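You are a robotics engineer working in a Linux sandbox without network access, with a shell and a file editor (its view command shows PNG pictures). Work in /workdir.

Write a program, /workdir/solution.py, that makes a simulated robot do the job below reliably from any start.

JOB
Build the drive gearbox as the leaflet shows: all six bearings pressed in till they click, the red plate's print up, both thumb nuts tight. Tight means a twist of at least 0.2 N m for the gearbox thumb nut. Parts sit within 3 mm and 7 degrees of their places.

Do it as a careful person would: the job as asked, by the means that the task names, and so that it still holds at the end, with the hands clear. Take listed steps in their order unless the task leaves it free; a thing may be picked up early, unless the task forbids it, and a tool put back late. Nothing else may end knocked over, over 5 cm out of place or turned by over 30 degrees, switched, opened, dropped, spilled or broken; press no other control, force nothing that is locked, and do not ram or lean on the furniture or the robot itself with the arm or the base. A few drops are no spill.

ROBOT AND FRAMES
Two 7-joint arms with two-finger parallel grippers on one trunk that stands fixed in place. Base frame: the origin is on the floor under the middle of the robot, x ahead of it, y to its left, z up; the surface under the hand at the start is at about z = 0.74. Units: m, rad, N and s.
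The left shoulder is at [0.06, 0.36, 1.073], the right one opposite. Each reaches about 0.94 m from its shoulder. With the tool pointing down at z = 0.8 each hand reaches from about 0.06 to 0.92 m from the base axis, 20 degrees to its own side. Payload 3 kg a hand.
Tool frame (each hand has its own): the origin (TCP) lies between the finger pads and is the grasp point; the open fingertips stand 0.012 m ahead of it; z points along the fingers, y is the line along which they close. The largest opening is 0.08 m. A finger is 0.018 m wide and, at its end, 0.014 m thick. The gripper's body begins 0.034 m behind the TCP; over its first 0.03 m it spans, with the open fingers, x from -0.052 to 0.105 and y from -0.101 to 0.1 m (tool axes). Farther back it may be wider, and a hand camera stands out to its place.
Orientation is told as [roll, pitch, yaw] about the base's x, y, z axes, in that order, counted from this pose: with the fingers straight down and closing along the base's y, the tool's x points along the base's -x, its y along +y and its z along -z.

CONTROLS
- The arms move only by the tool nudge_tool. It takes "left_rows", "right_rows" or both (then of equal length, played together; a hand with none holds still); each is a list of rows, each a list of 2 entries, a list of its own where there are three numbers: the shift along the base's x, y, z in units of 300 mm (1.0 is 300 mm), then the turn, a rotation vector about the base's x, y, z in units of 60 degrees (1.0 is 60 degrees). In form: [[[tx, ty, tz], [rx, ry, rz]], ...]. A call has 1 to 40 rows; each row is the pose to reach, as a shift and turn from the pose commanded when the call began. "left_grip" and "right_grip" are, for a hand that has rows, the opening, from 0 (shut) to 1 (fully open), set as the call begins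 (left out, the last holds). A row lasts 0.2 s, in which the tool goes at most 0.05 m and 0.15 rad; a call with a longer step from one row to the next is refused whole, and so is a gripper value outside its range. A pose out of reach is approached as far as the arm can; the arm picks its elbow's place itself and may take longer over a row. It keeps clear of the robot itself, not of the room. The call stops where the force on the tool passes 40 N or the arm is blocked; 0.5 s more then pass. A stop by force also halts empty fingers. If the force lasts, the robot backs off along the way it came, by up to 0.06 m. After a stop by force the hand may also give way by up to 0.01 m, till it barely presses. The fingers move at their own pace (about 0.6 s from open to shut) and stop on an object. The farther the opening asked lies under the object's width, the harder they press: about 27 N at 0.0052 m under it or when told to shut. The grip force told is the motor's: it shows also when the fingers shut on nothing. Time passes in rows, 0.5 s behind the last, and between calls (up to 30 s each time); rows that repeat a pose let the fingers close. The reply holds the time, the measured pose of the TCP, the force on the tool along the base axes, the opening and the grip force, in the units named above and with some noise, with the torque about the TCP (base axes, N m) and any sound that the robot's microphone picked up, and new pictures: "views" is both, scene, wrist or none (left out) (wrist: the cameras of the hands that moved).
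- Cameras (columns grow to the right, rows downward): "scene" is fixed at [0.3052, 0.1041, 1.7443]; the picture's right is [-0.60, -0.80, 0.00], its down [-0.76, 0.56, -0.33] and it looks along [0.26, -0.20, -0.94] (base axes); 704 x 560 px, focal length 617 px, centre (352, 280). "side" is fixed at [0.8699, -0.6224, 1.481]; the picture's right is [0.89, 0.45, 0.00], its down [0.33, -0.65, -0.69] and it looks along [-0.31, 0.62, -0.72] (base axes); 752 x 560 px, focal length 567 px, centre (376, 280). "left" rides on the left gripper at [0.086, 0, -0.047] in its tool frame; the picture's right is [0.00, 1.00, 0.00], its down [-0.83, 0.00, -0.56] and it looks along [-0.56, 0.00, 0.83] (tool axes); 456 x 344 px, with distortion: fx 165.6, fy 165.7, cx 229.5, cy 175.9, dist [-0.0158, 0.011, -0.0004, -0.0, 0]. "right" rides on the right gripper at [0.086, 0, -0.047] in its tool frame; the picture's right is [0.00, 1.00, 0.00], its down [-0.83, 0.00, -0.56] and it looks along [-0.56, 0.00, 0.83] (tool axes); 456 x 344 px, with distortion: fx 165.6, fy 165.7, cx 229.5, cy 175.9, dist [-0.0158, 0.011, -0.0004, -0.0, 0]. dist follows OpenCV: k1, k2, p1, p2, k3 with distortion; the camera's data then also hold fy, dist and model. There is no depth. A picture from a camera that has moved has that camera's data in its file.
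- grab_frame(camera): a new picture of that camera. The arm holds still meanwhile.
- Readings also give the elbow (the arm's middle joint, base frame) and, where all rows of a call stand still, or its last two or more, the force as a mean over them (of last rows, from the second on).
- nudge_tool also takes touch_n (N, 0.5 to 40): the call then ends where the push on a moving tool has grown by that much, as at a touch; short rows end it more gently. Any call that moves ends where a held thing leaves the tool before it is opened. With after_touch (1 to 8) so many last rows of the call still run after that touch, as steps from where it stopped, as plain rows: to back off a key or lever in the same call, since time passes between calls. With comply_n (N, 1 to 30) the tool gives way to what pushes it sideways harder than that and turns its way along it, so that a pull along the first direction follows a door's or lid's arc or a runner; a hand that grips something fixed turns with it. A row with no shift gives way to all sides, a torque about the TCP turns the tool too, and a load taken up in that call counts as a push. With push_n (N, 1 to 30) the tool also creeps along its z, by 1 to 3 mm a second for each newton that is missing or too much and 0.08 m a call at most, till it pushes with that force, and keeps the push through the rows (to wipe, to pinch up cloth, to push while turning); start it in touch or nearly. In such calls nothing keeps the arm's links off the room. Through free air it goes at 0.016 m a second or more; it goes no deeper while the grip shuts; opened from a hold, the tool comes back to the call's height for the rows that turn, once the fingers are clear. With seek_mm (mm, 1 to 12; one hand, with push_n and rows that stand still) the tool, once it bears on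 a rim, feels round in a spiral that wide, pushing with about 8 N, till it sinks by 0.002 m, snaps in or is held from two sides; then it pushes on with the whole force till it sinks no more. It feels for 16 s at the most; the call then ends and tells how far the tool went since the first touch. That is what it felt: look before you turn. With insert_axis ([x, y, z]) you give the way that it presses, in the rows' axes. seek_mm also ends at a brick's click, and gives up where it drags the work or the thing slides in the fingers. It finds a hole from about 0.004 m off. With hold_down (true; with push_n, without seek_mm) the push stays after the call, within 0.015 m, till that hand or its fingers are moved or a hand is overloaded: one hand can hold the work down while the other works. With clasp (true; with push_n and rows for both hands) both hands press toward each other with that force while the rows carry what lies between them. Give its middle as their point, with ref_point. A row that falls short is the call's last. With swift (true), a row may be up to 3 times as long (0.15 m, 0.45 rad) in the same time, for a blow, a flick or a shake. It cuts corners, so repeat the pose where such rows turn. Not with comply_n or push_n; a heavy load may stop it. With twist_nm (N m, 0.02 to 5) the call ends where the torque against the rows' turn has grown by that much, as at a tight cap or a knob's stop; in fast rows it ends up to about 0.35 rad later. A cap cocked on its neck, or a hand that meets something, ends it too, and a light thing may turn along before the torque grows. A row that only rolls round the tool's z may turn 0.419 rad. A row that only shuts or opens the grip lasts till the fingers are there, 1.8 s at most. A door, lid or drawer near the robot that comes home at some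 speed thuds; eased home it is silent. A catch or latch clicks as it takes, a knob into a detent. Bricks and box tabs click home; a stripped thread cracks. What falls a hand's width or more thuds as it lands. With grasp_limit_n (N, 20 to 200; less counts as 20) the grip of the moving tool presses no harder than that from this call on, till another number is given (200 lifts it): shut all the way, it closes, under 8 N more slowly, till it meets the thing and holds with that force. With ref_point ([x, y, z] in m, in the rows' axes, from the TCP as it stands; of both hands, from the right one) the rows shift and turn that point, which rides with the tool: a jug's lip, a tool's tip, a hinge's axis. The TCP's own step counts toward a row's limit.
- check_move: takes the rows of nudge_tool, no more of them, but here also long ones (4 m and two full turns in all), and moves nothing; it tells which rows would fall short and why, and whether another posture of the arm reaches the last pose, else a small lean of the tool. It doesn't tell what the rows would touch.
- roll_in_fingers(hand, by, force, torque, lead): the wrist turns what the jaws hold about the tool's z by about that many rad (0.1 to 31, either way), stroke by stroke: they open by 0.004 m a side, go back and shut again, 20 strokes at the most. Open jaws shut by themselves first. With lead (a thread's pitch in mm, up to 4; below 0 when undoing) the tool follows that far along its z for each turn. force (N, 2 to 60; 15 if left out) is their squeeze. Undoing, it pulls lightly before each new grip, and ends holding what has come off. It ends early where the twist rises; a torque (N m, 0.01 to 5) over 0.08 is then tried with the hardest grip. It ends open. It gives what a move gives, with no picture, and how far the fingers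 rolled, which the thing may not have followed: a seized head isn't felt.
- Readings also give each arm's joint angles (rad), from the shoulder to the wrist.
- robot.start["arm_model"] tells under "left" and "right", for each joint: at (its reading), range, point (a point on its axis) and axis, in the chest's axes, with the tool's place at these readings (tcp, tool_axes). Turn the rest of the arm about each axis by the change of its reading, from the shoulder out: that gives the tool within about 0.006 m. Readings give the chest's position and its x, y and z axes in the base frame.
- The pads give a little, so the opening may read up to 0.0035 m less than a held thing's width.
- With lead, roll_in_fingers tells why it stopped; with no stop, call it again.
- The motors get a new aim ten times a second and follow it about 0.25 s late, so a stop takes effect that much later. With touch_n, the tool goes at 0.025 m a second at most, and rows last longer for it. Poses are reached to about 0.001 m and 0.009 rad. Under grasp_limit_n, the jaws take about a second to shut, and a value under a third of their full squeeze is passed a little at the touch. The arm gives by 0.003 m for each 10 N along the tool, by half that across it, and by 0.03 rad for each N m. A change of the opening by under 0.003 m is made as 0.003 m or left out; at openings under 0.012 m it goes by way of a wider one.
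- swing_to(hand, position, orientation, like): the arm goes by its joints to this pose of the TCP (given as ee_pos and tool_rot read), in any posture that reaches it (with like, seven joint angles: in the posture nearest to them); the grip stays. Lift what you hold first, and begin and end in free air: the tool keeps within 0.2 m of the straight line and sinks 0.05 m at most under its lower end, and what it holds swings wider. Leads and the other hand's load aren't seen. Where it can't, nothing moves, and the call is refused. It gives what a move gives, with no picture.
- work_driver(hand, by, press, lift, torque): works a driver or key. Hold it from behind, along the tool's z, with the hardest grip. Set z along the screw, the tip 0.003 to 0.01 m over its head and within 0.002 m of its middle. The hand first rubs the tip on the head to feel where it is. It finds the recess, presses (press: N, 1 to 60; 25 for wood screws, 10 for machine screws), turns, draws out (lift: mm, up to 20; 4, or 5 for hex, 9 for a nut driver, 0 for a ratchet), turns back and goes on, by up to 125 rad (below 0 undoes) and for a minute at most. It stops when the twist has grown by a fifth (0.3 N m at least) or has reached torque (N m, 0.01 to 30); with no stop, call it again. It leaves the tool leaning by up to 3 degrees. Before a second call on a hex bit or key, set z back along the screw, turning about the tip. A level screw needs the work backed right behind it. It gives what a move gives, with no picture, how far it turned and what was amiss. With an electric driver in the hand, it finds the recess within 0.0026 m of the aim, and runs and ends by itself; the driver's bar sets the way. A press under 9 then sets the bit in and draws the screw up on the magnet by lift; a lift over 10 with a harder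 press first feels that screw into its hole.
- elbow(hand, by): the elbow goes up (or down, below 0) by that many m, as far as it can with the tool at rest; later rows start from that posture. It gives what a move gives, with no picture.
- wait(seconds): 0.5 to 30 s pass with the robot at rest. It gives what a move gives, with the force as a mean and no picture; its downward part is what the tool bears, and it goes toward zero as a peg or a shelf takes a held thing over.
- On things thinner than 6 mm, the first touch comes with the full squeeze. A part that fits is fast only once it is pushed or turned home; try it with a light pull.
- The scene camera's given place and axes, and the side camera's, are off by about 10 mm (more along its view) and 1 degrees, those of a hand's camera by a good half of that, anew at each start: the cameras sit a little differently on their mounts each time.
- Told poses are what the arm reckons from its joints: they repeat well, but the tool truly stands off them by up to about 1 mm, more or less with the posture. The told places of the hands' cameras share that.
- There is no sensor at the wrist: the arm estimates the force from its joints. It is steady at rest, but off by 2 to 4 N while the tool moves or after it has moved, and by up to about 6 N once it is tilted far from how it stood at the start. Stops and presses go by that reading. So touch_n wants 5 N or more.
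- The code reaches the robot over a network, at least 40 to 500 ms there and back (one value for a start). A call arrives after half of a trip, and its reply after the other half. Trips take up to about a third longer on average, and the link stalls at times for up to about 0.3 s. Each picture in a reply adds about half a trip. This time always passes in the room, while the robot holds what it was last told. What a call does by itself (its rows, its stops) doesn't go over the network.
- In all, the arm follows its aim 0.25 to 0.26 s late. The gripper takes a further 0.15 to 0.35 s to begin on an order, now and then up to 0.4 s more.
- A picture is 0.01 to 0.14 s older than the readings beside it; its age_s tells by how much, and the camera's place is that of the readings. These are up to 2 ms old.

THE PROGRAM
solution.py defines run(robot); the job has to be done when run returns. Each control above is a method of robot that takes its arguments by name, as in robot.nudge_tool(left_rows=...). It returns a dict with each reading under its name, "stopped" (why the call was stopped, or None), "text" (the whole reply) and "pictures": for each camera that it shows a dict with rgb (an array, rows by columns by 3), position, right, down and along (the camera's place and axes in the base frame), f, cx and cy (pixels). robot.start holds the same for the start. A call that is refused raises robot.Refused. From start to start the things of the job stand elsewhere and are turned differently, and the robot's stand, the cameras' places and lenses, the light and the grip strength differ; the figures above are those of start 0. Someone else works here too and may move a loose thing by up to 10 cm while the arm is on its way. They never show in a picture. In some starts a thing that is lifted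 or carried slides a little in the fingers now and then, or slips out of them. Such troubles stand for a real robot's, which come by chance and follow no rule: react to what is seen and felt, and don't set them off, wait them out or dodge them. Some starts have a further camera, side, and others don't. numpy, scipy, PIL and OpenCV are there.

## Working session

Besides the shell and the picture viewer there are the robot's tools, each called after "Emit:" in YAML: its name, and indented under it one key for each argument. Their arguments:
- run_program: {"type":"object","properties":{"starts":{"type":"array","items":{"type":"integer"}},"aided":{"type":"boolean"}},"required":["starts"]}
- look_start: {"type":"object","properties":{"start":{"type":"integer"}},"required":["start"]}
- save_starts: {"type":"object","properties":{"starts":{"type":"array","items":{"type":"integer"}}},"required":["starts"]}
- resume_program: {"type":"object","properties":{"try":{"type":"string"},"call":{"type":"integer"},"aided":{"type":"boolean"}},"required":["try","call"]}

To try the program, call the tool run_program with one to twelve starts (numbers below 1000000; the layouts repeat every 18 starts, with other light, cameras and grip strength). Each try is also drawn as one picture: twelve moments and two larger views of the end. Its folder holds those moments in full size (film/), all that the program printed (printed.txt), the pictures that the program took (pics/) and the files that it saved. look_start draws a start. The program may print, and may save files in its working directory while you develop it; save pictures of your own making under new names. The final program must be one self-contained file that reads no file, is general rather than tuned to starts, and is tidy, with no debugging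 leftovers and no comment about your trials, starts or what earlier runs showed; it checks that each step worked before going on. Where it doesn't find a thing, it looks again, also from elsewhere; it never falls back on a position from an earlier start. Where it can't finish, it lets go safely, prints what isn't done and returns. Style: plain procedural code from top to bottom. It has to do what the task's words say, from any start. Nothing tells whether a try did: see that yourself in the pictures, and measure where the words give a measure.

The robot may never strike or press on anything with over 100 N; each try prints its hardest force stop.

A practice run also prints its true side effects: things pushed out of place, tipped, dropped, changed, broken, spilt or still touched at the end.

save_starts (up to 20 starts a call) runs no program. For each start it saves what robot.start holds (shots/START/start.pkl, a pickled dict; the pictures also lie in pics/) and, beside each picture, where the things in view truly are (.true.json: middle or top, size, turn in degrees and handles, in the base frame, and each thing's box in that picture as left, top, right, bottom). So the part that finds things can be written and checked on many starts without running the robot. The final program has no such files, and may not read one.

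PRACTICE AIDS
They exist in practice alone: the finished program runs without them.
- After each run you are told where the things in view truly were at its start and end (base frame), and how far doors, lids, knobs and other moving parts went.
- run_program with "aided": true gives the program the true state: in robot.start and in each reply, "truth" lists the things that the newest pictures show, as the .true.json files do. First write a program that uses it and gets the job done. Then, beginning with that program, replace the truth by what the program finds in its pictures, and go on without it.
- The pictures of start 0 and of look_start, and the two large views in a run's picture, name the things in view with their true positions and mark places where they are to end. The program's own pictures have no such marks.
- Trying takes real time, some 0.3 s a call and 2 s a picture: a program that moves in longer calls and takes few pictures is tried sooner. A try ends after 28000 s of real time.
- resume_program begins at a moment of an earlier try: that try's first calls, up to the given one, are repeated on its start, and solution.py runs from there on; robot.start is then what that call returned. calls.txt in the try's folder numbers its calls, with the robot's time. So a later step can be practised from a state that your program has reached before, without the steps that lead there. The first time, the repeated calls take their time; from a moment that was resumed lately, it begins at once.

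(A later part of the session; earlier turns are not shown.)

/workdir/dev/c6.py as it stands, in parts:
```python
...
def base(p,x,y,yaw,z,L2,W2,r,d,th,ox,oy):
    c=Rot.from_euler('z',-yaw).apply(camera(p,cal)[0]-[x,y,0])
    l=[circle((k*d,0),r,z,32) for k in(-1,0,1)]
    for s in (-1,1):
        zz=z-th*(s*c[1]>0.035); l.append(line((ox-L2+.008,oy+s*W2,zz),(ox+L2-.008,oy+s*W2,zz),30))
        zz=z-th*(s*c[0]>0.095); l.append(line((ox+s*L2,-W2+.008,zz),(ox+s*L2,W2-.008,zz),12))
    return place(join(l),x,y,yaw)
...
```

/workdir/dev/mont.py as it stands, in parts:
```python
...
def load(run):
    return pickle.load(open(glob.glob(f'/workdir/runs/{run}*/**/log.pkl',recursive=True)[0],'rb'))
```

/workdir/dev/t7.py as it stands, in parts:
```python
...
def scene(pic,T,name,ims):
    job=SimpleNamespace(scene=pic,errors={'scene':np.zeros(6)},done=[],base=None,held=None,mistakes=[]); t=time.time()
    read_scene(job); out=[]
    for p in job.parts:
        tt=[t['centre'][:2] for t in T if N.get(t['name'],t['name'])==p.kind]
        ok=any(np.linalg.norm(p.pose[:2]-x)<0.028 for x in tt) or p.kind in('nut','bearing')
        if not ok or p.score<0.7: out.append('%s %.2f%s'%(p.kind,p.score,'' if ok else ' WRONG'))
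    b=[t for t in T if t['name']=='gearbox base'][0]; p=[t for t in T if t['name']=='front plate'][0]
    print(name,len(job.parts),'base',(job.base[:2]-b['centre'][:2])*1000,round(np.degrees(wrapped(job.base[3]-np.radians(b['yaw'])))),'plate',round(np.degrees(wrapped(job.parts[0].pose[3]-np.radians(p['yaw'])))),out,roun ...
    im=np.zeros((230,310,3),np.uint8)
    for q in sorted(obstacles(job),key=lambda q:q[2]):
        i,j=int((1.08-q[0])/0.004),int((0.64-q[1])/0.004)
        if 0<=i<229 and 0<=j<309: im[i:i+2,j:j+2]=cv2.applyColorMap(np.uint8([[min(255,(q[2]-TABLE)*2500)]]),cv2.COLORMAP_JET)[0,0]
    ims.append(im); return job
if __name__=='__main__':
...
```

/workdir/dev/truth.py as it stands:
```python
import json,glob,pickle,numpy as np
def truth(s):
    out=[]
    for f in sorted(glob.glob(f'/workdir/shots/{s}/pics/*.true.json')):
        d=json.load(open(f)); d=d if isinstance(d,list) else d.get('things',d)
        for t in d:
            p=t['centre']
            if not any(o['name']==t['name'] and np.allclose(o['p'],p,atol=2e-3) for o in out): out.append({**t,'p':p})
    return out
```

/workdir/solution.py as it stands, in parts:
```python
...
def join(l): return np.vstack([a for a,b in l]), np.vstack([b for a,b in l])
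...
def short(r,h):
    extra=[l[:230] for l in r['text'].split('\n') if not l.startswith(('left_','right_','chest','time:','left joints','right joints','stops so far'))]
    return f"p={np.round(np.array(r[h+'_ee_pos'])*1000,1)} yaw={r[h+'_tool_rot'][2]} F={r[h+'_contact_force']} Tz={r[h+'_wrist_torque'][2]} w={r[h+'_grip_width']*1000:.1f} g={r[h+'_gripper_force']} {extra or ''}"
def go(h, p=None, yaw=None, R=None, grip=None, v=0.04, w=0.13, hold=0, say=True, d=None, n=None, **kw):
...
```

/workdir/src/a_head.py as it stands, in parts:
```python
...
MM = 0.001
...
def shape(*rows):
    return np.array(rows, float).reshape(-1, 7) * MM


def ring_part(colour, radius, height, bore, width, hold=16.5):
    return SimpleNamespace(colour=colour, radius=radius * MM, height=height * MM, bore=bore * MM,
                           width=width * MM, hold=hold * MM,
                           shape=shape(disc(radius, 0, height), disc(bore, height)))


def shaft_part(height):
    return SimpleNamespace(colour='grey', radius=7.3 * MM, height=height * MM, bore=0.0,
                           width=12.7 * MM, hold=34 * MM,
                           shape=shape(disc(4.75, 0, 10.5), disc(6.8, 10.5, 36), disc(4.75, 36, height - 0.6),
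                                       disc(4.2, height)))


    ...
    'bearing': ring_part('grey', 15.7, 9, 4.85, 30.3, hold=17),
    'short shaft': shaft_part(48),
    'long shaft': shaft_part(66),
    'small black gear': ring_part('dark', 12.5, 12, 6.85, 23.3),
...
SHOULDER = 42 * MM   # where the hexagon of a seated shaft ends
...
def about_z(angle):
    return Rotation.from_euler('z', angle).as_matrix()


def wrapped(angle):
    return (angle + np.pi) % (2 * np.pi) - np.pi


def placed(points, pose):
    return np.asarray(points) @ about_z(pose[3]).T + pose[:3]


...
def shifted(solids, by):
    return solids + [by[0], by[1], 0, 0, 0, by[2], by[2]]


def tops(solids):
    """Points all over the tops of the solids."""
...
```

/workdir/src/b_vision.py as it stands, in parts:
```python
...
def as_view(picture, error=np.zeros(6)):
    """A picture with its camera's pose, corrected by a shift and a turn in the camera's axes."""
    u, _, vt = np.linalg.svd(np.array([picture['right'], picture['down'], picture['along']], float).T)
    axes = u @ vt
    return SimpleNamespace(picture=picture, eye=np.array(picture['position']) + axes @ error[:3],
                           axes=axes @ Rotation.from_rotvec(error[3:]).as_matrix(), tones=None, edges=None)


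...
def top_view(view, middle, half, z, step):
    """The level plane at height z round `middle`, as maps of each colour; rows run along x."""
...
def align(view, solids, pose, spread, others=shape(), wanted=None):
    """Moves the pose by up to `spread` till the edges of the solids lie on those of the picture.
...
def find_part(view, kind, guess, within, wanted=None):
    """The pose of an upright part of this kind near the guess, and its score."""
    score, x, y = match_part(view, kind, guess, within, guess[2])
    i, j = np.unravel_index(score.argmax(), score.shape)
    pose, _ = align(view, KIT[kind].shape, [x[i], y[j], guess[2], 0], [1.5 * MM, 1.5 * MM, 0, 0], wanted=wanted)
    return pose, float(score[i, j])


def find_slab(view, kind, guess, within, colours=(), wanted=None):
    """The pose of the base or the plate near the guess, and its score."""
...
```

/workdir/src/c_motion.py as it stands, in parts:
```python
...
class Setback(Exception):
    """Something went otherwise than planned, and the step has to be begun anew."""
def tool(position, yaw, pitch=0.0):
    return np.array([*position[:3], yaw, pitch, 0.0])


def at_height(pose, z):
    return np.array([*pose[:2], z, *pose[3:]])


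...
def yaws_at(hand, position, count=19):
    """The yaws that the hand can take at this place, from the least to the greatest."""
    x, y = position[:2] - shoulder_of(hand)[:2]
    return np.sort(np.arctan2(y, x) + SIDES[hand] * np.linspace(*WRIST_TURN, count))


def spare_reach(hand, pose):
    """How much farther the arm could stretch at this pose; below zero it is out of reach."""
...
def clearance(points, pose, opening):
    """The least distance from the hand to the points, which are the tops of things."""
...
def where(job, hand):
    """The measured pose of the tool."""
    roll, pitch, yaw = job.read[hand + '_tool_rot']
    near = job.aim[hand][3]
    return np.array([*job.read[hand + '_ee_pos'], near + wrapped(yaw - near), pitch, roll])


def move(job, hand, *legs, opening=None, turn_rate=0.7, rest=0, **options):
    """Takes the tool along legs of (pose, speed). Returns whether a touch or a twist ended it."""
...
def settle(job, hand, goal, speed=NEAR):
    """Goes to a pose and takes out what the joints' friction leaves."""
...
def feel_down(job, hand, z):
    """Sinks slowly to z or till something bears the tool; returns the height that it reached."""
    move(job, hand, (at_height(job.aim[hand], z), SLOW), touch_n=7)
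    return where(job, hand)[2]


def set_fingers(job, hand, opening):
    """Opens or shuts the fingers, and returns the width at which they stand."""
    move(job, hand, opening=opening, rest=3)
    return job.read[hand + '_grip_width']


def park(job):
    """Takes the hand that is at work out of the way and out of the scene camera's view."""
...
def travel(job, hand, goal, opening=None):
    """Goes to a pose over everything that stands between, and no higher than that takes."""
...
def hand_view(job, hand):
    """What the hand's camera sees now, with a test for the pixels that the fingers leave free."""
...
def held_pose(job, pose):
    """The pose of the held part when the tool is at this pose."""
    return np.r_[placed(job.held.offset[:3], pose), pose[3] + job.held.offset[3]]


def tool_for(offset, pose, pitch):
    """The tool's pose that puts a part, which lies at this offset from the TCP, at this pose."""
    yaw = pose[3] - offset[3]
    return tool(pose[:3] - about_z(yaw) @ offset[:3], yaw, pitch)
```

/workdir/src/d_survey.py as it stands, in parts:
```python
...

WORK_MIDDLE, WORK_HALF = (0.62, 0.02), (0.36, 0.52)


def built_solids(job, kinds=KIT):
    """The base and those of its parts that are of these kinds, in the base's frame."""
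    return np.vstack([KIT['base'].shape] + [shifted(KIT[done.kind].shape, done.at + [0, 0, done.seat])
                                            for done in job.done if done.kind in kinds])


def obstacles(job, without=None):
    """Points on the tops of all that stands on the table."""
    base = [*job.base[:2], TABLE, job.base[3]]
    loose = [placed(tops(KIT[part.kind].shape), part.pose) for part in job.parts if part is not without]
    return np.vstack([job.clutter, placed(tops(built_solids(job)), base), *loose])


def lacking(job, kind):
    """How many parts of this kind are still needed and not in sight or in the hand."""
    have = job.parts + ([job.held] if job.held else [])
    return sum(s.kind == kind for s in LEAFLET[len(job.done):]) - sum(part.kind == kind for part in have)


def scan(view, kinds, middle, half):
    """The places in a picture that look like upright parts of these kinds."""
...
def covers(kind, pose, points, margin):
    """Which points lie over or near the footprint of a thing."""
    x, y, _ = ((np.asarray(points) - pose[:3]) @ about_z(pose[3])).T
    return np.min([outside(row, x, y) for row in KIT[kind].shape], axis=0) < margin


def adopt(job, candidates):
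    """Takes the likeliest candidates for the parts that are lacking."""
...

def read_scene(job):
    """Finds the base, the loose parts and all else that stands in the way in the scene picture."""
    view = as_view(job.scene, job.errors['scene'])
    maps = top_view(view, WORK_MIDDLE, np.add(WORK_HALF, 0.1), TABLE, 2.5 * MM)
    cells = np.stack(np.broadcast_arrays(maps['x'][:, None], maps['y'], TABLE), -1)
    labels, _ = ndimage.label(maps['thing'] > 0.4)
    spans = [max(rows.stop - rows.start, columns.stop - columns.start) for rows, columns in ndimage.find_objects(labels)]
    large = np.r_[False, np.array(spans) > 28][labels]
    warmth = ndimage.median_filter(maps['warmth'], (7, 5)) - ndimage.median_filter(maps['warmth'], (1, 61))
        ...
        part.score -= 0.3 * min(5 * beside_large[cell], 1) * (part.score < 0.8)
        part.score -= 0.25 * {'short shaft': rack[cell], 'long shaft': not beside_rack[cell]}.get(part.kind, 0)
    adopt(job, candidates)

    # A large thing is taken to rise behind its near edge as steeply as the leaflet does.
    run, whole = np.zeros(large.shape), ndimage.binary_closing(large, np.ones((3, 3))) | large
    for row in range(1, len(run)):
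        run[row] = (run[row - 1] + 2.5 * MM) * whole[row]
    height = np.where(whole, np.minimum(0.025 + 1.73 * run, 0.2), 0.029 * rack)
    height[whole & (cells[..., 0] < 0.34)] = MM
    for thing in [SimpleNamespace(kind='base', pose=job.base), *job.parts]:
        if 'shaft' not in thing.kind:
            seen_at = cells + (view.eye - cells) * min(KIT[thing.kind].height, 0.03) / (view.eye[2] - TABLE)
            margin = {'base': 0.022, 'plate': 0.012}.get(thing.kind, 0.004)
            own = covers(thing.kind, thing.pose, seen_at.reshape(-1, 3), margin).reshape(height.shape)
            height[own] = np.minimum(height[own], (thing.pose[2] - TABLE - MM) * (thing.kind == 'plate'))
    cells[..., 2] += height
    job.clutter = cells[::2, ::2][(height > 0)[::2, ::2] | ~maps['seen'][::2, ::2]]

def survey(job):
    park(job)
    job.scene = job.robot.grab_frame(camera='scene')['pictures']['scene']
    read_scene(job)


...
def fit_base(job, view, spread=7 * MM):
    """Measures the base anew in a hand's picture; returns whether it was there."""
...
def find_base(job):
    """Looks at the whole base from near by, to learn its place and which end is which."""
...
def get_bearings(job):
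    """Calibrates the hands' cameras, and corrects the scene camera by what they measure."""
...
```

```bash
cd /workdir; python - <<'EOF'
s=open('dev/t7.py').read()
old=s[s.index("    im=np.zeros((230,310,3)"):s.index("    ims.append(im)")]
new='''    H=np.full((230,310),-1.0); q=obstacles(job); i,j=((1.08-q[:,0])/0.004).astype(int).clip(0,229),((0.64-q[:,1])/0.004).astype(int).clip(0,309)
    np.maximum.at(H,(i,j),q[:,2]-TABLE); H=cv2.dilate(H,np.ones((2,2)))
    im=cv2.applyColorMap((H*2500).clip(0,255).astype(np.uint8),cv2.COLORMAP_JET)*(H>=0)[...,None].astype(np.uint8)
'''
open('dev/t7.py','w').write(s.replace(old,new))
EOF
cat > src/e_plan.py <<'EOF'


# ---------------------------------------------------------------- choosing a grasp
# A grasp has a part, a hand, the tool's pose, and the part's offset from the TCP.

HEX_TURN = np.radians(32)   # either way; a hexagon fits somewhere within that


def crowding(room):
    """What it costs to have so little room round the hand."""
    return (max(14 * MM - room, 0) / (5 * MM)) ** 2


def grasps(job, part, hand, pitches=(0.0,)):
    """The ways in which the hand can take the part, each with its cost."""
    kit, points = KIT[part.kind], obstacles(job, part)
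    yaws = yaws_at(hand, part.pose)
    if part.kind == 'plate':
        across = part.pose[3] + np.pi / 2 + np.pi * np.arange(-3, 3)
        yaws = across[(across > yaws[0]) & (across < yaws[-1])]
    for pitch in pitches:
        slant = abs(np.sin(pitch))
        rise = max(kit.hold - 12 * MM * slant, TABLE - part.pose[2] + TIPS * np.cos(pitch) + 9 * MM * slant + 1.5 * MM)
        for yaw in yaws:
            offset = np.array([-7.5 * MM * np.sin(pitch), 0, -rise, part.pose[3] - yaw])
            if part.kind == 'plate':
                offset[:2] += (about_z(offset[3]) @ [-SPOTS['IN'][0] / 2 * MM, 0, 0])[:2]
            pose = tool_for(offset, part.pose, pitch)
            spare = spare_reach(hand, pose)
            if spare < 0:
                continue
            lowest = pose[2] + min(45 * MM * np.cos(pitch) + x * MM * np.sin(pitch) for x in (-52, 105))
            above = points[points[:, 2] > part.pose[2]]
            room = min(clearance(above, pose, kit.width + 10 * MM), lowest - TABLE)
            if room > -4 * MM:
                turn = abs(yaw - job.aim[hand][3])
                cost = crowding(room) + 0.15 * turn + 4 * abs(pitch) + 40 * max(0.025 - spare, 0) + (hand != job.busy)
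                yield SimpleNamespace(part=part, hand=hand, pose=pose, offset=offset, cost=cost)


def spot_of(job, step, height):
    """The pose of the step's part when its foot is at this height over its place."""
    return np.r_[placed(step.at, job.base)[:2], TABLE + height, job.base[3]]


def is_hexagonal(kind):
    return 'gear' in kind or kind == 'spacer'


def approaches(job, step, hand):
    """The yaws at which the hand can put the step's part in its place, each with its cost."""
    kit, points = KIT[step.kind], obstacles(job)
    target = spot_of(job, step, step.release + kit.hold)
    if step.kind == 'plate':
        target[:2] = placed([SPOTS['IN'][0] / 2 * MM, 0, 0], job.base)[:2]
    spare = spare_reach(hand, tool(target, 0))
    least, greatest = yaws_at(hand, target, 2)
    sweep = HEX_TURN * is_hexagonal(step.kind)
    points = points[points[:, 2] > target[2] - TIPS - 2 * MM * (step.kind == 'plate')]
    for yaw in job.base[3] + np.radians(np.arange(-540, 540, 15)):
        if spare < 0 or not least + sweep < yaw < greatest - sweep:
            continue
        room = min(clearance(points, tool(target, yaw + turn), kit.width + 8 * MM) for turn in {-sweep, 0, sweep})
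        camera = placed([-0.086, 0, 0], tool(target, yaw))
        cost = crowding(room) + 10 * np.hypot(*(camera - job.base[:3])[:2]) + 60 * max(0.03 - spare, 0)
        if room > -2 * MM:
            yield yaw, cost


def choose(job, step):
    """The best grasp from which the step's part can go straight to its place, or None."""
    options = []
    for hand in job.calibrated:
        ways = list(approaches(job, step, hand))
        for part in [part for part in job.parts if part.kind == step.kind and ways]:
            for grasp in grasps(job, part, hand):
                for yaw, cost in ways:
                    if step.kind != 'plate' or np.cos(yaw + grasp.offset[3] - job.base[3]) > 0.999:
                        options.append((grasp.cost + cost + 0.1 * abs(yaw - grasp.pose[3]), grasp, yaw))
    return min(options, key=lambda option: option[0])[1:] if options else None


def choose_fetch(job, step):
    """A grasp, leaning if need be, and a free place on the table from which the step is easy."""
    pitches = np.radians([0, -6, -11, -16, -20, 12, 18, 24, 30, 36])
    options = [grasp for part in job.parts if part.kind == step.kind
               for hand in job.calibrated for grasp in grasps(job, part, hand, pitches)]
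    finishers = [hand for hand in job.calibrated if any(approaches(job, step, hand))]
    if not options or not finishers:
        raise Setback(f'no hand can bring the {step.kind} to its place')
    grasp = min(options, key=lambda grasp: grasp.cost)
    return grasp, free_place(job, grasp, finishers)


def free_place(job, grasp, finishers):
    """Where to lay the grasp's part down: in the open, and in easy reach of one of the finishers."""
    points = obstacles(job, grasp.part)
    tree, outline = cKDTree(points[:, :2]), tops(KIT[grasp.part.kind].shape)[::5]
    options = []
    for x, y in np.mgrid[0.36:0.75:0.02, -0.28:0.32:0.02].reshape(2, -1).T:
        spare = max(spare_reach(hand, tool([x, y, 0.76], 0)) for hand in finishers)
        if spare < 0.04 or tree.query([x, y])[0] < 0.04:
            continue
        for yaw in yaws_at(grasp.hand, np.array([x, y]), 9):
            place = np.array([x, y, TABLE, yaw + grasp.offset[3]])
            pose = tool_for(grasp.offset, place, grasp.pose[4])
            gap = tree.query(placed(outline, place)[:, :2])[0].min()
            if spare_reach(grasp.hand, pose) > 0.02 and gap > 0.015:
                cost = (crowding(clearance(points, pose, KIT[grasp.part.kind].width + 10 * MM))
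                        + 60 * max(0.05 - gap, 0) + 3 * np.hypot(*(place - grasp.part.pose)[:2])
                        + 0.2 * abs(yaw - grasp.pose[3]))
                options.append((cost, place))
    if not options:
        raise Setback('no free place on the table')
    return min(options, key=lambda option: option[0])[1]
EOF
cat > src/f_handle.py <<'EOF'


# ---------------------------------------------------------------- handling the parts

SEARCH = [(0, 0)] + [(radius * MM * np.cos(angle), radius * MM * np.sin(angle))
                     for radius, first in ((1.0, 0), (1.8, 30)) for angle in np.radians(first + np.array([0, 180, 60, 240, 120, 300]))]


def look_at(job, grasp):
    """Measures a loose part from above, with the hand ready to take it."""
    part, hand = grasp.part, grasp.hand
    kit = KIT[part.kind]
    travel(job, hand, at_height(grasp.pose, max(0.83, part.pose[2] + kit.height + 0.047)), kit.width + 10 * MM)
    move(job, hand)
    view = hand_view(job, hand)
    if part.kind == 'plate':
        pose, score = find_slab(view, 'plate', part.pose, 0.02, wanted=view.free)
        pose, contrast = align(view, kit.shape, pose, [6 * MM, 6 * MM, 8 * MM, 0.01], wanted=view.free)
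        pose[3] = part.pose[3] + wrapped(pose[3] - part.pose[3])
        score = min(score, 5 * contrast)
    else:
        pose, score = find_part(view, part.kind, part.pose, 0.012, view.free)
    if score < (0.33 if 'shaft' in part.kind else 0.55):
        job.mistakes.append((part.kind, part.pose))
        raise Setback(f'no {part.kind} where it was seen')
    change = pose - part.pose
    part.pose, part.score = pose, 1.0
    return np.hypot(*change[:2]) < 6 * MM and abs(change[3]) < 0.1


def take(job, grasp):
    """Grips the part, which has just been looked at."""
    part, hand = grasp.part, grasp.hand
    kit = KIT[part.kind]
    pose = tool_for(grasp.offset, part.pose, grasp.pose[4])
    over = part.pose[2] + kit.height + TIPS + 8 * MM
    move(job, hand, (at_height(pose, job.aim[hand][2] - 5 * MM), CARRY), (at_height(pose, over), CARRY / 2))
    settle(job, hand, at_height(pose, pose[2] + 3 * MM), NEAR / 2)
    settle(job, hand, pose, SLOW)
    width = set_fingers(job, hand, 0)
    if abs(width - kit.width) > 3 * MM:
        set_fingers(job, hand, kit.width + 10 * MM)
        raise Setback(f'the {part.kind} is not between the fingers')
    here = where(job, hand)
    offset = np.r_[(part.pose[:3] - here[:3]) @ about_z(here[3]), part.pose[3] - here[3]]
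    offset[1] = grasp.offset[1]
    job.parts.remove(part)
    job.held = SimpleNamespace(kind=part.kind, offset=offset, points=tops(kit.shape), pitch=pose[4], width=width)


def check_grip(job):
    if abs(job.read[job.busy + '_grip_width'] - job.held.width) > 3.5 * MM:
        raise Setback(f'the {job.held.kind} slipped')


def let_go(job):
    """Opens the fingers a little, and rises clear."""
    hand, kit = job.busy, KIT[job.held.kind]
    here = where(job, hand)
    move(job, hand, (at_height(job.aim[hand], here[2]), NEAR), opening=kit.width + 9 * MM, rest=3)
    job.held = None
    move(job, hand, (at_height(job.aim[hand], here[2] + max(kit.height + TIPS - kit.hold, 0) + 6 * MM), NEAR))


def put_down(job, place):
    """Lays the held part down on the table."""
    hand, kind = job.busy, job.held.kind
    pose = tool_for(job.held.offset, place, job.held.pitch)
    travel(job, hand, at_height(pose, pose[2] + 0.02))
    check_grip(job)
    move(job, hand, (at_height(pose, pose[2] + 7 * MM), NEAR))
    feel_down(job, hand, pose[2] - MM)
    place = at_height(held_pose(job, where(job, hand)), TABLE)
    let_go(job)
    job.parts.append(SimpleNamespace(kind=kind, pose=place, score=1.0))


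def fetch(job, step):
    """Brings a part that can't go straight to its place to where it can."""
    grasp, place = choose_fetch(job, step)
    if look_at(job, grasp):
        take(job, grasp)
        put_down(job, place)


def aim_at(job, step):
    """Looks at the gearbox past the held part, and returns the part's pose over its place."""
    hand, held = job.busy, job.held
    move(job, hand)
    check_grip(job)
    view, here = hand_view(job, hand), where(job, hand)
    if not fit_base(job, view):
        job.base_known = False
        raise Setback('the base is not where it was')
    pose = held_pose(job, here)
    if step.kind == 'plate':
        seen, _ = align(view, KIT['plate'].shape, pose, [3 * MM, 3 * MM, 4 * MM, 0.02], wanted=view.free)
        held.offset = np.r_[(seen[:3] - here[:3]) @ about_z(here[3]), seen[3] - here[3]]
    target = spot_of(job, step, step.entry)
    shaft = next((done for done in job.done if done.spot == step.spot and 'shaft' in done.kind), None)
    if shaft:
        foot = np.r_[placed(shaft.at + [0, 0, shaft.seat], job.base), 0]
        tip, contrast = align(view, KIT[shaft.kind].shape[2:], foot, [1.5 * MM, 1.5 * MM, 0, 0], wanted=view.free)
        if contrast > 0.1 and np.hypot(*(tip - foot)[:2]) < 2 * MM:
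            target[:2] = tip[:2]
    return target


def enter(job, step, target, yaw):
    """Gets the held part's foot past the rim or the tip at the entry of its place."""
    hand, offset = job.busy, job.held.offset
    target = np.r_[target[:3], target[3] if step.kind == 'plate' else yaw + offset[3]]
    pose = tool_for(offset, target, 0)
    depth = min(5.5 * MM, step.entry - step.release + 1.5 * MM)
    start = pose[2] + 4 * MM
    move(job, hand, (at_height(pose, pose[2] + 10 * MM), CARRY / 2))
    for shift in SEARCH:
        settle(job, hand, at_height(pose, start) + np.r_[about_z(pose[3])[:2, :2] @ shift, 0, 0, 0, 0], NEAR / 2)
        z = feel_down(job, hand, pose[2] - depth)
        check_grip(job)
        if z < pose[2] - depth + (2.2 * MM if depth > 4 * MM else 5.5 * MM):
            return True
        start = z + 2 * MM
        move(job, hand, (at_height(job.aim[hand], start), NEAR / 2))
    return False


def slide_home(job, step):
    """Lowers the entered part to where it is let go, turning it where a hexagon holds it up."""
    hand = job.busy
    lift = TABLE - job.held.offset[2]
    bottom = step.release - (1.5 * MM if step.release == step.seat else 0)
    sweep = -2 * HEX_TURN
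    for _ in range(5):
        foot = feel_down(job, hand, lift + bottom) - lift
        check_grip(job)
        if foot < step.release + 2.5 * MM:
            return True
        pressed = at_height(job.aim[hand], lift + foot - 2.5 * MM)
        if is_hexagonal(step.kind) and foot > SHOULDER - 4 * MM:
            sweep = -sweep
            move(job, hand, (pressed, SLOW), (pressed + [0, 0, 0, sweep, 0, 0], SLOW), turn_rate=0.27)
        else:
            move(job, hand, (pressed, SLOW), (pressed + [0, 0, 0, 0.1, 0, 0], SLOW), (pressed, SLOW), turn_rate=0.27)
    return foot < min(step.entry, SHOULDER if is_hexagonal(step.kind) else 1) - 4 * MM


def press_bearing(job, step):
    """Presses the bearing that lies in its hole till it clicks."""
    hand = job.busy
    top = TABLE + step.seat + KIT['bearing'].height + TIPS
    pose = tool(spot_of(job, step, top - TABLE), job.aim[hand][3])
    move(job, hand, (at_height(pose, max(job.aim[hand][2], top + 12 * MM)), NEAR))
    set_fingers(job, hand, 0 if step.seat < 0.02 else 14 * MM)
    settle(job, hand, at_height(pose, top + 9 * MM))
    z = feel_down(job, hand, top - 2 * MM)
    for depth in (8, 10, 11.5, 13):
        if 'snap' in job.heard or job.read[hand + '_contact_force'][2] > 32:
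            break
        move(job, hand, (at_height(job.aim[hand], where(job, hand)[2] - depth * MM), SLOW), rest=2, touch_n=40)
    move(job, hand, (at_height(job.aim[hand], z + 5 * MM), NEAR / 2))
    return 'snap' in job.heard


def height_error(job, step, view):
    """How far over its seat the picture shows the step's part, or None if it shows none."""
    others = shifted(built_solids(job), -step.at - [0, 0, step.seat])
    seat = np.r_[placed(step.at + [0, 0, step.seat], job.base), job.base[3]]
    pose, contrast = align(view, KIT[step.kind].shape, seat + [0, 0, 3 * MM, 0], [0, 0, 8 * MM, 0], others, view.free)
    return pose[2] - seat[2] if contrast > 0.03 else None


def install(job, step):
    """Does one step of the leaflet; returns whether the part is in its place."""
    choice = choose(job, step)
    if not choice:
        fetch(job, step)
        return False
    grasp, yaw = choice
    hand, kit = grasp.hand, KIT[step.kind]
    if not look_at(job, grasp):
        return False
    take(job, grasp)
    job.heard = ''
    hover = spot_of(job, step, max(step.entry + 0.032, 0.075))
    hover[3] = yaw + job.held.offset[3]
    hover = tool_for(job.held.offset, hover, 0)
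    for _ in range(2):
        travel(job, hand, hover)
        if enter(job, step, aim_at(job, step), yaw - HEX_TURN * is_hexagonal(step.kind)):
            break
    else:
        raise Setback(f'the {step.kind} does not go on at {step.spot}')
    if not slide_home(job, step):
        raise Setback(f'the {step.kind} does not slide home at {step.spot}')
    if step.kind == 'nut':
        return tighten(job, step)
    let_go(job)
    if step.kind == 'bearing' and not press_bearing(job, step):
        print('no click')
    move(job, hand, (at_height(job.aim[hand], hover[2]), CARRY / 2), (hover, CARRY / 2), rest=1)
    job.done.append(step)
    view = hand_view(job, hand)
    fit_base(job, view)
    job.done.pop()
    error = height_error(job, step, view)
    return True
EOF
cat > src/g_run.py <<'EOF'


def tighten(job, step):
    let_go(job)
    return True


# ---------------------------------------------------------------- the job

def recover(job):
    """After a setback: makes the hand safe, and looks at everything anew."""
    hand = job.busy
    if job.held and abs(job.read[hand + '_grip_width'] - job.held.width) > 3.5 * MM:
        job.held = None
    if job.held:
        here = job.aim[hand]
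        move(job, hand, (at_height(here, max(here[2], TABLE + 0.08 - job.held.offset[2])), NEAR / 2))
        part = SimpleNamespace(kind=job.held.kind, pose=held_pose(job, here))
        grasp = SimpleNamespace(part=part, hand=hand, pose=here, offset=job.held.offset)
        put_down(job, free_place(job, grasp, [hand]))
    survey(job)


def advance(job):
    """Does the next thing that is due."""
    step = LEAFLET[len(job.done)]
    doubtful = [part for part in job.parts if part.score < 0.75]
    if not job.errors['scene'].any():
        get_bearings(job)
    elif not job.base_known:
        find_base(job)
    elif doubtful:
        ways = [grasp for hand in job.calibrated for grasp in grasps(job, doubtful[0], hand)]
        doubtful[0].score = 0.75
        if ways:
            look_at(job, min(ways, key=lambda grasp: grasp.cost))
    elif install(job, step):
        job.done.append(step)


def run(robot):
    job = SimpleNamespace(robot=robot, read=dict(robot.start), heard='', busy=None, held=None, base=None,
                          base_known=False, parts=[], mistakes=[], done=[], calibrated=set(), landmarks=[],
                          errors={'scene': np.zeros(6)}, aim={hand: np.zeros(6) for hand in SIDES})
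    for hand in SIDES:
        job.aim[hand] = where(job, hand)
    for hand in SIDES:
        job.busy = hand
        park(job)
    survey(job)
    setbacks, upset = 0, False
    while len(job.done) < len(LEAFLET) and setbacks < 8:
        try:
            if upset:
                recover(job)
            upset = False
            advance(job)
        except Setback as setback:
            print(f'Step {len(job.done) + 1}: {setback}.')
            setbacks, upset = setbacks + 1, True
    park(job)
    for step in LEAFLET[len(job.done):]:
        print(f'Not done: {step.kind} at {step.spot}.')
EOF
cat > dev/wrap.py <<'EOF'


# ======== development logging (not part of the final program)
import pickle as _pk, functools as _ft, traceback as _tb, time as _tm
np.set_printoptions(precision=1, suppress=True, linewidth=200)
_out = open('out.txt', 'w'); _LOG = []; _D = SimpleNamespace(job=None, depth=0, truth=None, calls=0)
_print = print
def _t(): return _D.job.read['time'] if _D.job else 0
def _log(*a): _print('%6.1f' % _t(), '  ' * _D.depth, *a, file=_out, flush=True)
def print(*a): _print('%.0f' % _t(), *a); _log('PRINT', *a)
def _f(v):
    if isinstance(v, np.ndarray): return str(v * 1000) if v.size <= 8 else 'arr'
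    if isinstance(v, (tuple, list)): return '(' + ' '.join(map(_f, v[:4])) + ')'
    if isinstance(v, (float, np.floating)): return '%.4g' % v
    if isinstance(v, SimpleNamespace):
        if hasattr(v, 'robot') or hasattr(v, 'picture'): return ''
        if hasattr(v, 'spot'): return v.kind + '@' + v.spot
        if hasattr(v, 'part'): return '%s/%s%s c%.1f' % (v.part.kind, v.hand, _f(v.pose), getattr(v, 'cost', 0))
        if hasattr(v, 'kind'): return v.kind
    return '' if callable(v) else str(v)[:60]
def _wrap(name, before):
    fn = globals().get(name)
    if fn is None: return
    @_ft.wraps(fn)
    def w(*a, **k):
        if a and hasattr(a[0], 'robot'): _D.job = a[0]
        if before: _log('>', name, *[_f(x) for x in a if _f(x)]); _D.depth += 1
        try: r = fn(*a, **k)
        finally: _D.depth -= before
        if not before: _log('=', name, *[_f(x) for x in a if _f(x) not in ('', 'arr')], '->', _f(r))
        elif r is not None: _log('<', name, _f(r))
        j = _D.job
        if name == 'read_scene': _log('base', _f(j.base), '|', '; '.join('%s %.0f %.0f %.2f' % (p.kind, p.pose[0] * 1e3, p.pose[1] * 1e3, p.score) for p in j.parts))
        if name in ('calibrate', 'get_bearings'): _log('errors', {k: v * 1000 for k, v in j.errors.items()})
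        if name == 'take': _log('offset', _f(j.held.offset), _f(j.held.width))
        if name == 'install' and r: _log('TRUTH', _truth(j, a[1]))
        if name in ('install', 'survey'): _dump()
        return r
    globals()[name] = w
def _truth(j, s):
    p = placed(s.at, j.base)
    return [(t['name'], t['centre'], t['foot_top_z'], t['yaw'], t['tilt']) for t in _D.truth or [] if np.hypot(*(t['centre'][:2] - p[:2])) < 0.012 and t['name'].split()[-1] in s.kind]
def _dump(): _pk.dump(_LOG, open('log.pkl', 'wb'))
class _Robot:
    def __init__(s, r): s.r = r; s.start = r.start; s.Refused = r.Refused
    def __getattr__(s, n):
        def call(**k):
            r = getattr(s.r, n)(**k); j = _D.job; _D.calls += 1
            if r.get('truth'): _D.truth = r['truth']
            if n == 'grab_frame':
                c = k['camera']; p = dict(r['pictures'][c]); p['rgb'] = cv2.imencode('.jpg', p['rgb'], [1, 98, cv2.IMWRITE_JPEG_SAMPLING_FACTOR, cv2.IMWRITE_JPEG_SAMPLING_FACTOR_444])[1]
                _LOG.append(dict(cam=c, pic=p, t=_t(), tag=_tb.extract_stack()[-3].name if c != 'scene' else 'scene', truth=r.get('truth'), err=j.errors.get(c), base=j.base, done=len(j.done),
                                 held=j.held and (j.held.kind, j.held.offset.copy()), tool=where(j, c) if c != 'scene' else None, parts=[(q.kind, q.pose.copy()) for q in j.parts]))
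                _log('# picture', len(_LOG) - 1, c, 'call', _D.calls)
            elif n in ('nudge_tool', 'swing_to', 'wait'):
                h = k.get('hand') or ('left' if 'left_rows' in k else 'right')
                extra = [l[:110] for l in r['text'].split('\n') if not l.startswith(('left_', 'right_', 'chest', 'time:', 'left joints', 'right joints', 'stops so far'))]
                _log('.', h[0], len(k.get(h + '_rows', [])), {a: b for a, b in k.items() if a in ('touch_n', 'twist_nm', 'push_n')} or '', np.array(r[h + '_ee_pos']) * 1000, np.array(r[h + '_tool_rot']) * 1000,
                     'F', np.array(r[h + '_contact_force']), 'T%.2f w%.1f' % (r[h + '_wrist_torque'][2], r[h + '_grip_width'] * 1000), 'q', np.array(r[h + '_joint angles'])[[2, 4, 6]], extra or '')
            return r
        return call
for _n in 'survey read_scene calibrate get_bearings find_base look_at take put_down fetch aim_at enter slide_home press_bearing install tighten recover let_go'.split(): _wrap(_n, 1)
for _n in 'find_part find_slab align height_error choose choose_fetch'.split(): _wrap(_n, 0)
_run = run
def run(robot):
    try: _run(_Robot(robot))
    except Exception: _log(_tb.format_exc()); _print(_tb.format_exc()[-700:])
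    finally: _dump()
EOF
cat > build.sh <<'EOF'
#!/bin/sh
# build.sh            -> final program;  build.sh dev [extra.py] -> with logging
cd /workdir; cat src/*.py > solution.py
if [ "$1" = dev ]; then shift; cat "$@" dev/wrap.py >> solution.py; fi
python -m pyflakes solution.py 2>/dev/null | head; python -c "import ast;ast.parse(open('solution.py').read())"; wc -l solution.py
EOF
chmod +x build.sh; ./build.sh dev
cat > dev/t11.py <<'EOF'
from t7 import *
for f in ('e_plan','f_handle'): exec(open(f'src/{f}.py').read())
np.set_printoptions(precision=2)
for s in (9,19,22,30):
    l=load('013_start%d'%s)[0]; job=scene(l['pic'],l['truth'],s,[]); job.calibrated={'left','right'}; job.busy='left'; job.aim={h:np.zeros(6) for h in SIDES}
    for st in LEAFLET:
        t=time.time(); c=choose(job,st)
        if not c:
            g,pl=choose_fetch(job,st); print('   FETCH',st.kind,g.hand,g.pose,round(g.cost,1),pl,round(time.time()-t,1)); g.part.pose=pl; c=choose(job,st)
        g,yaw=c; cost=dict(approaches(job,st,g.hand))[yaw]
        if g.cost>2 or cost>1.5: print('  ',st.kind,st.spot,g.hand,g.pose[:4],round(g.cost,1),round(np.degrees(wrapped(yaw-job.base[3]))),round(cost,1),round(time.time()-t,1))
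        job.parts.remove(g.part); job.done.append(st); job.busy=g.hand; job.aim[g.hand][3]=yaw
EOF
timeout 400 python dev/t11.py
```

```text
1216 solution.py
9 20 base [-3.63 20.44] 0 plate 0 ['short shaft 0.65', 'long shaft 0.41'] 7.6Traceback (most recent call last):
  File "/workdir/dev/t11.py", line 12, in <module>
    job.parts.remove(g.part); job.done.append(st); job.busy=g.hand; job.aim[g.hand][3]=yaw
    ~~~~~~~~~~~~~~~~^^^^^^^^
ValueError: The truth value of an array with more than one element is ambiguous. Use a.any() or a.all()
```

```bash
cd /workdir; sed -i 's/    job.parts.remove(part)/    job.parts = [other for other in job.parts if other is not part]/' src/f_handle.py; sed -i 's/job.parts.remove(g.part);/job.parts=[p for p in job.parts if p is not g.part];/' dev/t11.py; timeout 400 python dev/t11.py; wc -l src/*
```

```text
9 20 base [-3.63 20.44] 0 plate 0 ['short shaft 0.65', 'long shaft 0.41'] 6.9
   long shaft OUT left [ 0.65  0.25  0.78 -2.85] 8.3 -15 0.5 0.1
   small black gear IN left [ 0.54  0.03  0.76 -0.33] 0.0 -165 2.7 0.1
   large black gear MID left [ 0.39 -0.07  0.76 -3.06] 0.0 165 5.8 0.1
   spacer OUT left [ 0.53 -0.05  0.76 -3.39] 0.0 -15 4.0 0.1
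   spacer IN right [ 0.61 -0.23  0.76 -1.1 ] 8.5 0 3.2 0.1
   large bronze gear OUT right [ 0.71 -0.22  0.76 -1.12] 0.2 0 3.3 0.1
   FETCH plate left [0.76 0.03 0.77 0.15 0.   0.  ] 0.2 [ 0.68 -0.12  0.74 -1.23] 2.7
   bearing OUT right [ 0.83 -0.22  0.76  0.44] 7.9 15 0.5 0.1
19 20 base [ -4.1  -10.34] 0 plate 0 ['short shaft 0.64', 'long shaft 0.58'] 7.7
   bearing IN left [0.51 0.24 0.76 0.  ] 0.0 45 1.6 0.2
   long shaft OUT left [ 0.78  0.33  0.78 -1.11] 8.3 15 0.5 0.1
   small black gear IN left [ 0.53  0.09  0.76 -1.31] 0.0 15 3.2 0.1
   large black gear MID left [ 0.53 -0.15  0.76 -1.36] 0.0 0 3.1 0.1
   FETCH spacer right [ 0.87 -0.08  0.76  3.53  0.52  0.  ] 4.1 [ 0.72 -0.1   0.74  0.05] 3.7
   spacer OUT right [ 0.72 -0.1   0.76  0.11] 1.0 165 4.8 3.8
  179 src/a_head.py
  200 src/b_vision.py
  190 src/c_motion.py
  194 src/d_survey.py
  115 src/e_plan.py
  207 src/f_handle.py
   63 src/g_run.py
 1148 totalTraceback (most recent call last):
  File "/workdir/dev/t11.py", line 9, in <module>
    g,pl=choose_fetch(job,st); print('   FETCH',st.kind,g.hand,g.pose,round(g.cost,1),pl,round(time.time()-t,1)); g.part.pose=pl; c=choose(job,st)
         ~~~~~~~~~~~~^^^^^^^^
  File "<string>", line 90, in choose_fetch
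t7.Setback: no hand can bring the spacer to its place
```

```bash
cd /workdir; python - <<'EOF'
import re
def sub(f,a,b):
    s=open(f).read(); assert a in s,(f,a); open(f,'w').write(s.replace(a,b))
sub('src/a_head.py','def shaft_part(height):','def shaft_part(height, hold):')
sub('src/a_head.py','hold=34 * MM,','hold=hold * MM,')
sub('src/a_head.py','shaft_part(48)','shaft_part(48, hold=35)')
sub('src/a_head.py','shaft_part(66)','shaft_part(66, hold=40)')
sub('src/e_plan.py',"above = points[points[:, 2] > part.pose[2]]","above = points[points[:, 2] > max(part.pose[2], pose[2] - TIPS - 4 * MM)]")
sub('src/e_plan.py',"HEX_TURN = np.radians(32)   # either way; a hexagon fits somewhere within that\n\n\n","")
sub('src/e_plan.py',"    sweep = HEX_TURN * is_hexagonal(step.kind)\n","")
sub('src/e_plan.py',"least + sweep < yaw < greatest - sweep","least < yaw < greatest")
sub('src/e_plan.py',"room = min(clearance(points, tool(target, yaw + turn), kit.width + 8 * MM) for turn in {-sweep, 0, sweep})","room = clearance(points, tool(target, yaw), kit.width + 9 * MM)")
sub('src/e_plan.py',"points = points[points[:, 2] > target[2] - TIPS - 2 * MM * (step.kind == 'plate')]","points = points[points[:, 2] > target[2] - TIPS]")
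sub('src/f_handle.py',"yaw - HEX_TURN * is_hexagonal(step.kind)","yaw")
s=open('src/f_handle.py').read()
old=s[s.index("    sweep = -2 * HEX_TURN"):s.index("    return foot < min(step.entry")]
new='''    inward = np.sign(np.mean(yaws_at(hand, job.aim[hand])) - job.aim[hand][3])
    for _ in range(5):
        foot = feel_down(job, hand, lift + bottom) - lift
        check_grip(job)
        if foot < step.release + 2.5 * MM:
            return True
        sweep = np.radians(66 if is_hexagonal(step.kind) and foot > SHOULDER - 4 * MM else 6)
        pressed = at_height(job.aim[hand], lift + foot - 2.5 * MM)
        move(job, hand, (pressed, SLOW), (pressed + [0, 0, 0, inward * sweep, 0, 0], SLOW), turn_rate=0.3)
        move(job, hand, (pressed, SLOW))
'''
open('src/f_handle.py','w').write(s.replace(old,new))
sub('src/d_survey.py',"    height = np.where(whole, np.minimum(0.025 + 1.73 * run, 0.2), 0.029 * rack)\n",
"    bulky = ndimage.binary_dilation(ndimage.binary_opening(whole, np.ones((15, 15))), iterations=12)\n    height = np.select([whole & bulky, whole, rack], [np.minimum(0.025 + 1.73 * run, 0.2), 0.015, 0.029])\n")
EOF
cat >> dev/t11.py <<'EOF'
EOF
cat > dev/t12.py <<'EOF'
from t7 import *
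for f in ('e_plan','f_handle'): exec(open(f'src/{f}.py').read())
np.set_printoptions(precision=3)
l=load('013_start19')[0]; job=scene(l['pic'],l['truth'],19,[]); job.calibrated={'left','right'}; job.busy='left'; job.aim={h:np.zeros(6) for h in SIDES}
print([t['centre'] for t in l['truth'] if 'spacer' in t['name']])
for p in job.parts:
    if p.kind=='spacer':
        print(p.pose)
        for pitch in (18,24,30,36):
          for yaw in yaws_at('right',p.pose)[-4:]:
            pose=tool(p.pose[:3]+[0,0,.017],yaw,np.radians(pitch)); print(pitch,round(yaw,2),round(spare_reach('right',pose),3),round(clearance(obstacles(job,p),pose,.03),3),end=' | ')
          print()
EOF
python dev/t12.py
```

```text
19 20 base [ -4.099 -10.336] 0 plate 0 ['short shaft 0.64', 'long shaft 0.58'] 7.4
[[0.903, -0.136, 0.747], [0.879, -0.071, 0.747]]
[ 0.872 -0.084  0.74   0.   ]
18 2.73 -0.027 0.002 | 18 2.99 -0.019 0.0 | 18 3.26 -0.014 0.0 | 18 3.53 -0.013 0.001 | 
24 2.73 -0.017 0.01 | 24 2.99 -0.007 0.01 | 24 3.26 -0.002 0.01 | 24 3.53 -0.0 0.01 | 
30 2.73 -0.009 0.013 | 30 2.99 0.003 0.013 | 30 3.26 0.009 0.013 | 30 3.53 0.01 0.02 | 
36 2.73 -0.002 0.01 | 36 2.99 0.01 0.01 | 36 3.26 0.016 0.01 | 36 3.53 0.017 0.018 | 
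[ 0.895 -0.149  0.74   0.   ]
18 2.65 -0.03 -0.012 | 18 2.91 -0.022 -0.019 | 18 3.18 -0.017 -0.026 | 18 3.45 -0.016 -0.03 | 
24 2.65 -0.02 -0.01 | 24 2.91 -0.01 -0.018 | 24 3.18 -0.005 -0.026 | 24 3.45 -0.003 -0.031 | 
30 2.65 -0.012 -0.008 | 30 2.91 -0.0 -0.016 | 30 3.18 0.006 -0.026 | 30 3.45 0.007 -0.032 | 
36 2.65 -0.005 -0.008 | 36 2.91 0.007 -0.015 | 36 3.18 0.013 -0.027 | 36 3.45 0.014 -0.033 | 
```

```bash
cd /workdir; python - <<'EOF'
s=open('src/d_survey.py').read()
i=s.index("def read_scene(job):"); j=s.index("def survey(job):")
new='''def large_things(maps):
    """Masks of what is larger than any small part, and of the wooden rack."""
    labels, _ = ndimage.label(maps['thing'] > 0.4)
    spans = [max(side.stop - side.start for side in box) for box in ndimage.find_objects(labels)]
    large = np.array([0, *spans])[labels] * CELL > 0.07
    warmth = ndimage.median_filter(maps['warmth'], (7, 5)) - ndimage.median_filter(maps['warmth'], (1, 61))
    rack = ndimage.binary_opening((warmth > 0.06) & maps['seen'] & ~large & (maps['bronze'] < 0.5), np.ones((5, 7)))
    return large, ndimage.binary_opening(ndimage.binary_closing(rack, np.ones((13, 1))), np.ones((25, 3)))


def cell_of(cells, points):
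    index = np.round((np.asarray(points)[..., :2] - cells[0, 0, :2]) / CELL).astype(int)
    return tuple(np.moveaxis(np.clip(index, 0, np.array(cells.shape[:2]) - 1), -1, 0))


def find_clutter(job, view, cells, large, rack, unseen):
    """Points on the tops of the things that are not part of the kit."""
    stand = np.zeros(large.shape, bool)
    for thing in [SimpleNamespace(kind='base', pose=job.base), *job.parts]:
        seen_at = cells + (view.eye - cells) * min(KIT[thing.kind].height, 0.03) / (view.eye[2] - TABLE)
        margin = {'base': 0.022, 'plate': 0.012}.get(thing.kind, 0.004)
        own = covers(thing.kind, thing.pose, seen_at.reshape(-1, 3), margin).reshape(large.shape)
        large = large & ~own
        stand |= own & (thing.kind == 'plate' and thing.pose[2] > TABLE + 7 * MM)
    large = ndimage.binary_closing(large, np.ones((3, 3))) | large
    off_table = large & (cells[..., 0] < 0.34)
    bulky = large & ~off_table & ndimage.binary_dilation(ndimage.binary_opening(large, np.ones((15, 15))), iterations=12)
    low = np.select([off_table, bulky, large, rack, stand], [0, 0.025, 0.015, 0.029, 0.013], np.where(unseen, 0, -1))

    # A bulky thing is taken to rise behind its near edge as steeply as the leaflet does.
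    run = np.zeros(large.shape)
    for row in range(1, len(run)):
        run[row] = (ndimage.maximum_filter1d(run[row - 1], 3) + CELL) * bulky[row]
    rays = view.eye - cells[bulky]
    high = cells[bulky] + rays * (1.73 * run[bulky] / (rays[:, 2] - 1.73 * rays[:, 0]))[:, None] + [0, 0, 0.012]
    flat = (cells + low[..., None] * [0, 0, 1])[::2, ::2][low[::2, ::2] >= 0]
    return np.vstack([flat, high[bulky[cell_of(cells, high)] & (high[:, 2] < 0.95)][::3]])


def read_scene(job):
    """Finds the base, the loose parts and all else that stands in the way in the scene picture."""
    view = as_view(job.scene, job.errors['scene'])
    plated = any(done.kind == 'plate' for done in job.done)
    base, _ = find_slab(view, 'base', [0.55, -0.04, TABLE], 0.33, ('red',) * plated)
    if job.base is None or np.hypot(*(base - job.base)[:2]) > 0.01 or abs(np.sin(base[3] - job.base[3])) > 0.1:
        job.base, job.base_known = base, False
    job.parts = []
    if lacking(job, 'plate'):
        plate, score = find_slab(view, 'plate', [0.62, -0.04, STAND], 0.3)
        job.parts += [SimpleNamespace(kind='plate', pose=plate, score=score)] * (score > 0.5)

    maps = top_view(view, np.add(WORK_MIDDLE, (0.05, 0)), np.add(WORK_HALF, (0.12, 0.1)), TABLE, CELL)
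    cells = np.stack(np.broadcast_arrays(maps['x'][:, None], maps['y'], TABLE), -1)
    large, rack = large_things(maps)
    beside_large, beside_rack = ndimage.binary_dilation(large, iterations=4), ndimage.binary_dilation(rack, iterations=9)
    candidates = scan(view, [kind for kind in KIT if kind != 'plate' and lacking(job, kind)], WORK_MIDDLE, WORK_HALF)
    for part in candidates:
        cell = cell_of(cells, part.pose)
        part.score -= 0.3 * (beside_large[cell] and part.score < 0.8)
        part.score -= 0.25 * {'short shaft': rack[cell], 'long shaft': not beside_rack[cell]}.get(part.kind, 0)
    adopt(job, candidates)
    job.clutter = find_clutter(job, view, cells, large, rack, ~maps['seen'])


'''
s=s[:i]+new+s[j:]
s=s.replace("WORK_MIDDLE, WORK_HALF = (0.62, 0.02), (0.36, 0.52)\n","WORK_MIDDLE, WORK_HALF = (0.62, 0.02), (0.36, 0.52)\nCELL = 2.5 * MM\n")
open('src/d_survey.py','w').write(s)
EOF
python dev/t7.py; timeout 400 python dev/t11.py
```

```text
9 20 base [-3.6 20.4] 0 plate 0 ['short shaft 0.65', 'long shaft 0.41'] 5.8
19 20 base [ -4.1 -10.3] 0 plate 0 ['short shaft 0.64', 'long shaft 0.58'] 6.3
22 20 base [-10.  -2.] 0 plate 0 ['small black gear 0.63'] 7.0
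30 20 base [-1.8  2.2] 1 plate 1 ['short shaft 0.53', 'short shaft 0.51', 'long shaft 0.47'] 7.9
9 20 base [-3.63 20.44] 0 plate 0 ['short shaft 0.65', 'long shaft 0.41'] 7.0
   large black gear MID left [ 0.39 -0.07  0.76 -2.79] 0.0 -150 3.1 0.2
   spacer OUT left [ 0.53 -0.05  0.76 -2.59] 0.0 -15 4.0 0.2
   spacer IN right [ 0.61 -0.23  0.76  3.43] 5.2 -165 2.1 0.1
   large bronze gear OUT right [ 0.71 -0.22  0.76  2.88] 0.1 15 3.3 0.1
   FETCH plate left [0.76 0.03 0.77 0.15 0.   0.  ] 0.2 [ 0.66 -0.12  0.74 -1.25] 3.5
   bearing OUT right [ 0.83 -0.22  0.76  0.44] 7.1 15 0.5 0.1
19 20 base [ -4.1  -10.34] 0 plate 0 ['short shaft 0.64', 'long shaft 0.58'] 7.9
   bearing IN left [0.51 0.24 0.76 0.  ] 0.0 45 1.6 0.3
   small black gear IN left [ 0.53  0.09  0.76 -1.31] 0.0 45 2.0 0.1
   large black gear MID left [ 0.53 -0.15  0.76 -0.83] 0.0 30 3.1 0.1
   FETCH spacer right [ 0.87 -0.08  0.76  3.53  0.52  0.  ] 4.1 [ 0.72 -0.1   0.74  0.05] 4.5
   spacer OUT right [ 0.72 -0.1   0.76 -0.16] 1.0 45 4.2 4.6Traceback (most recent call last):
  File "/workdir/dev/t11.py", line 9, in <module>
    g,pl=choose_fetch(job,st); print('   FETCH',st.kind,g.hand,g.pose,round(g.cost,1),pl,round(time.time()-t,1)); g.part.pose=pl; c=choose(job,st)
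         ~~~~~~~~~~~~^^^^^^^^
  File "<string>", line 86, in choose_fetch
t7.Setback: no hand can bring the spacer to its place
```

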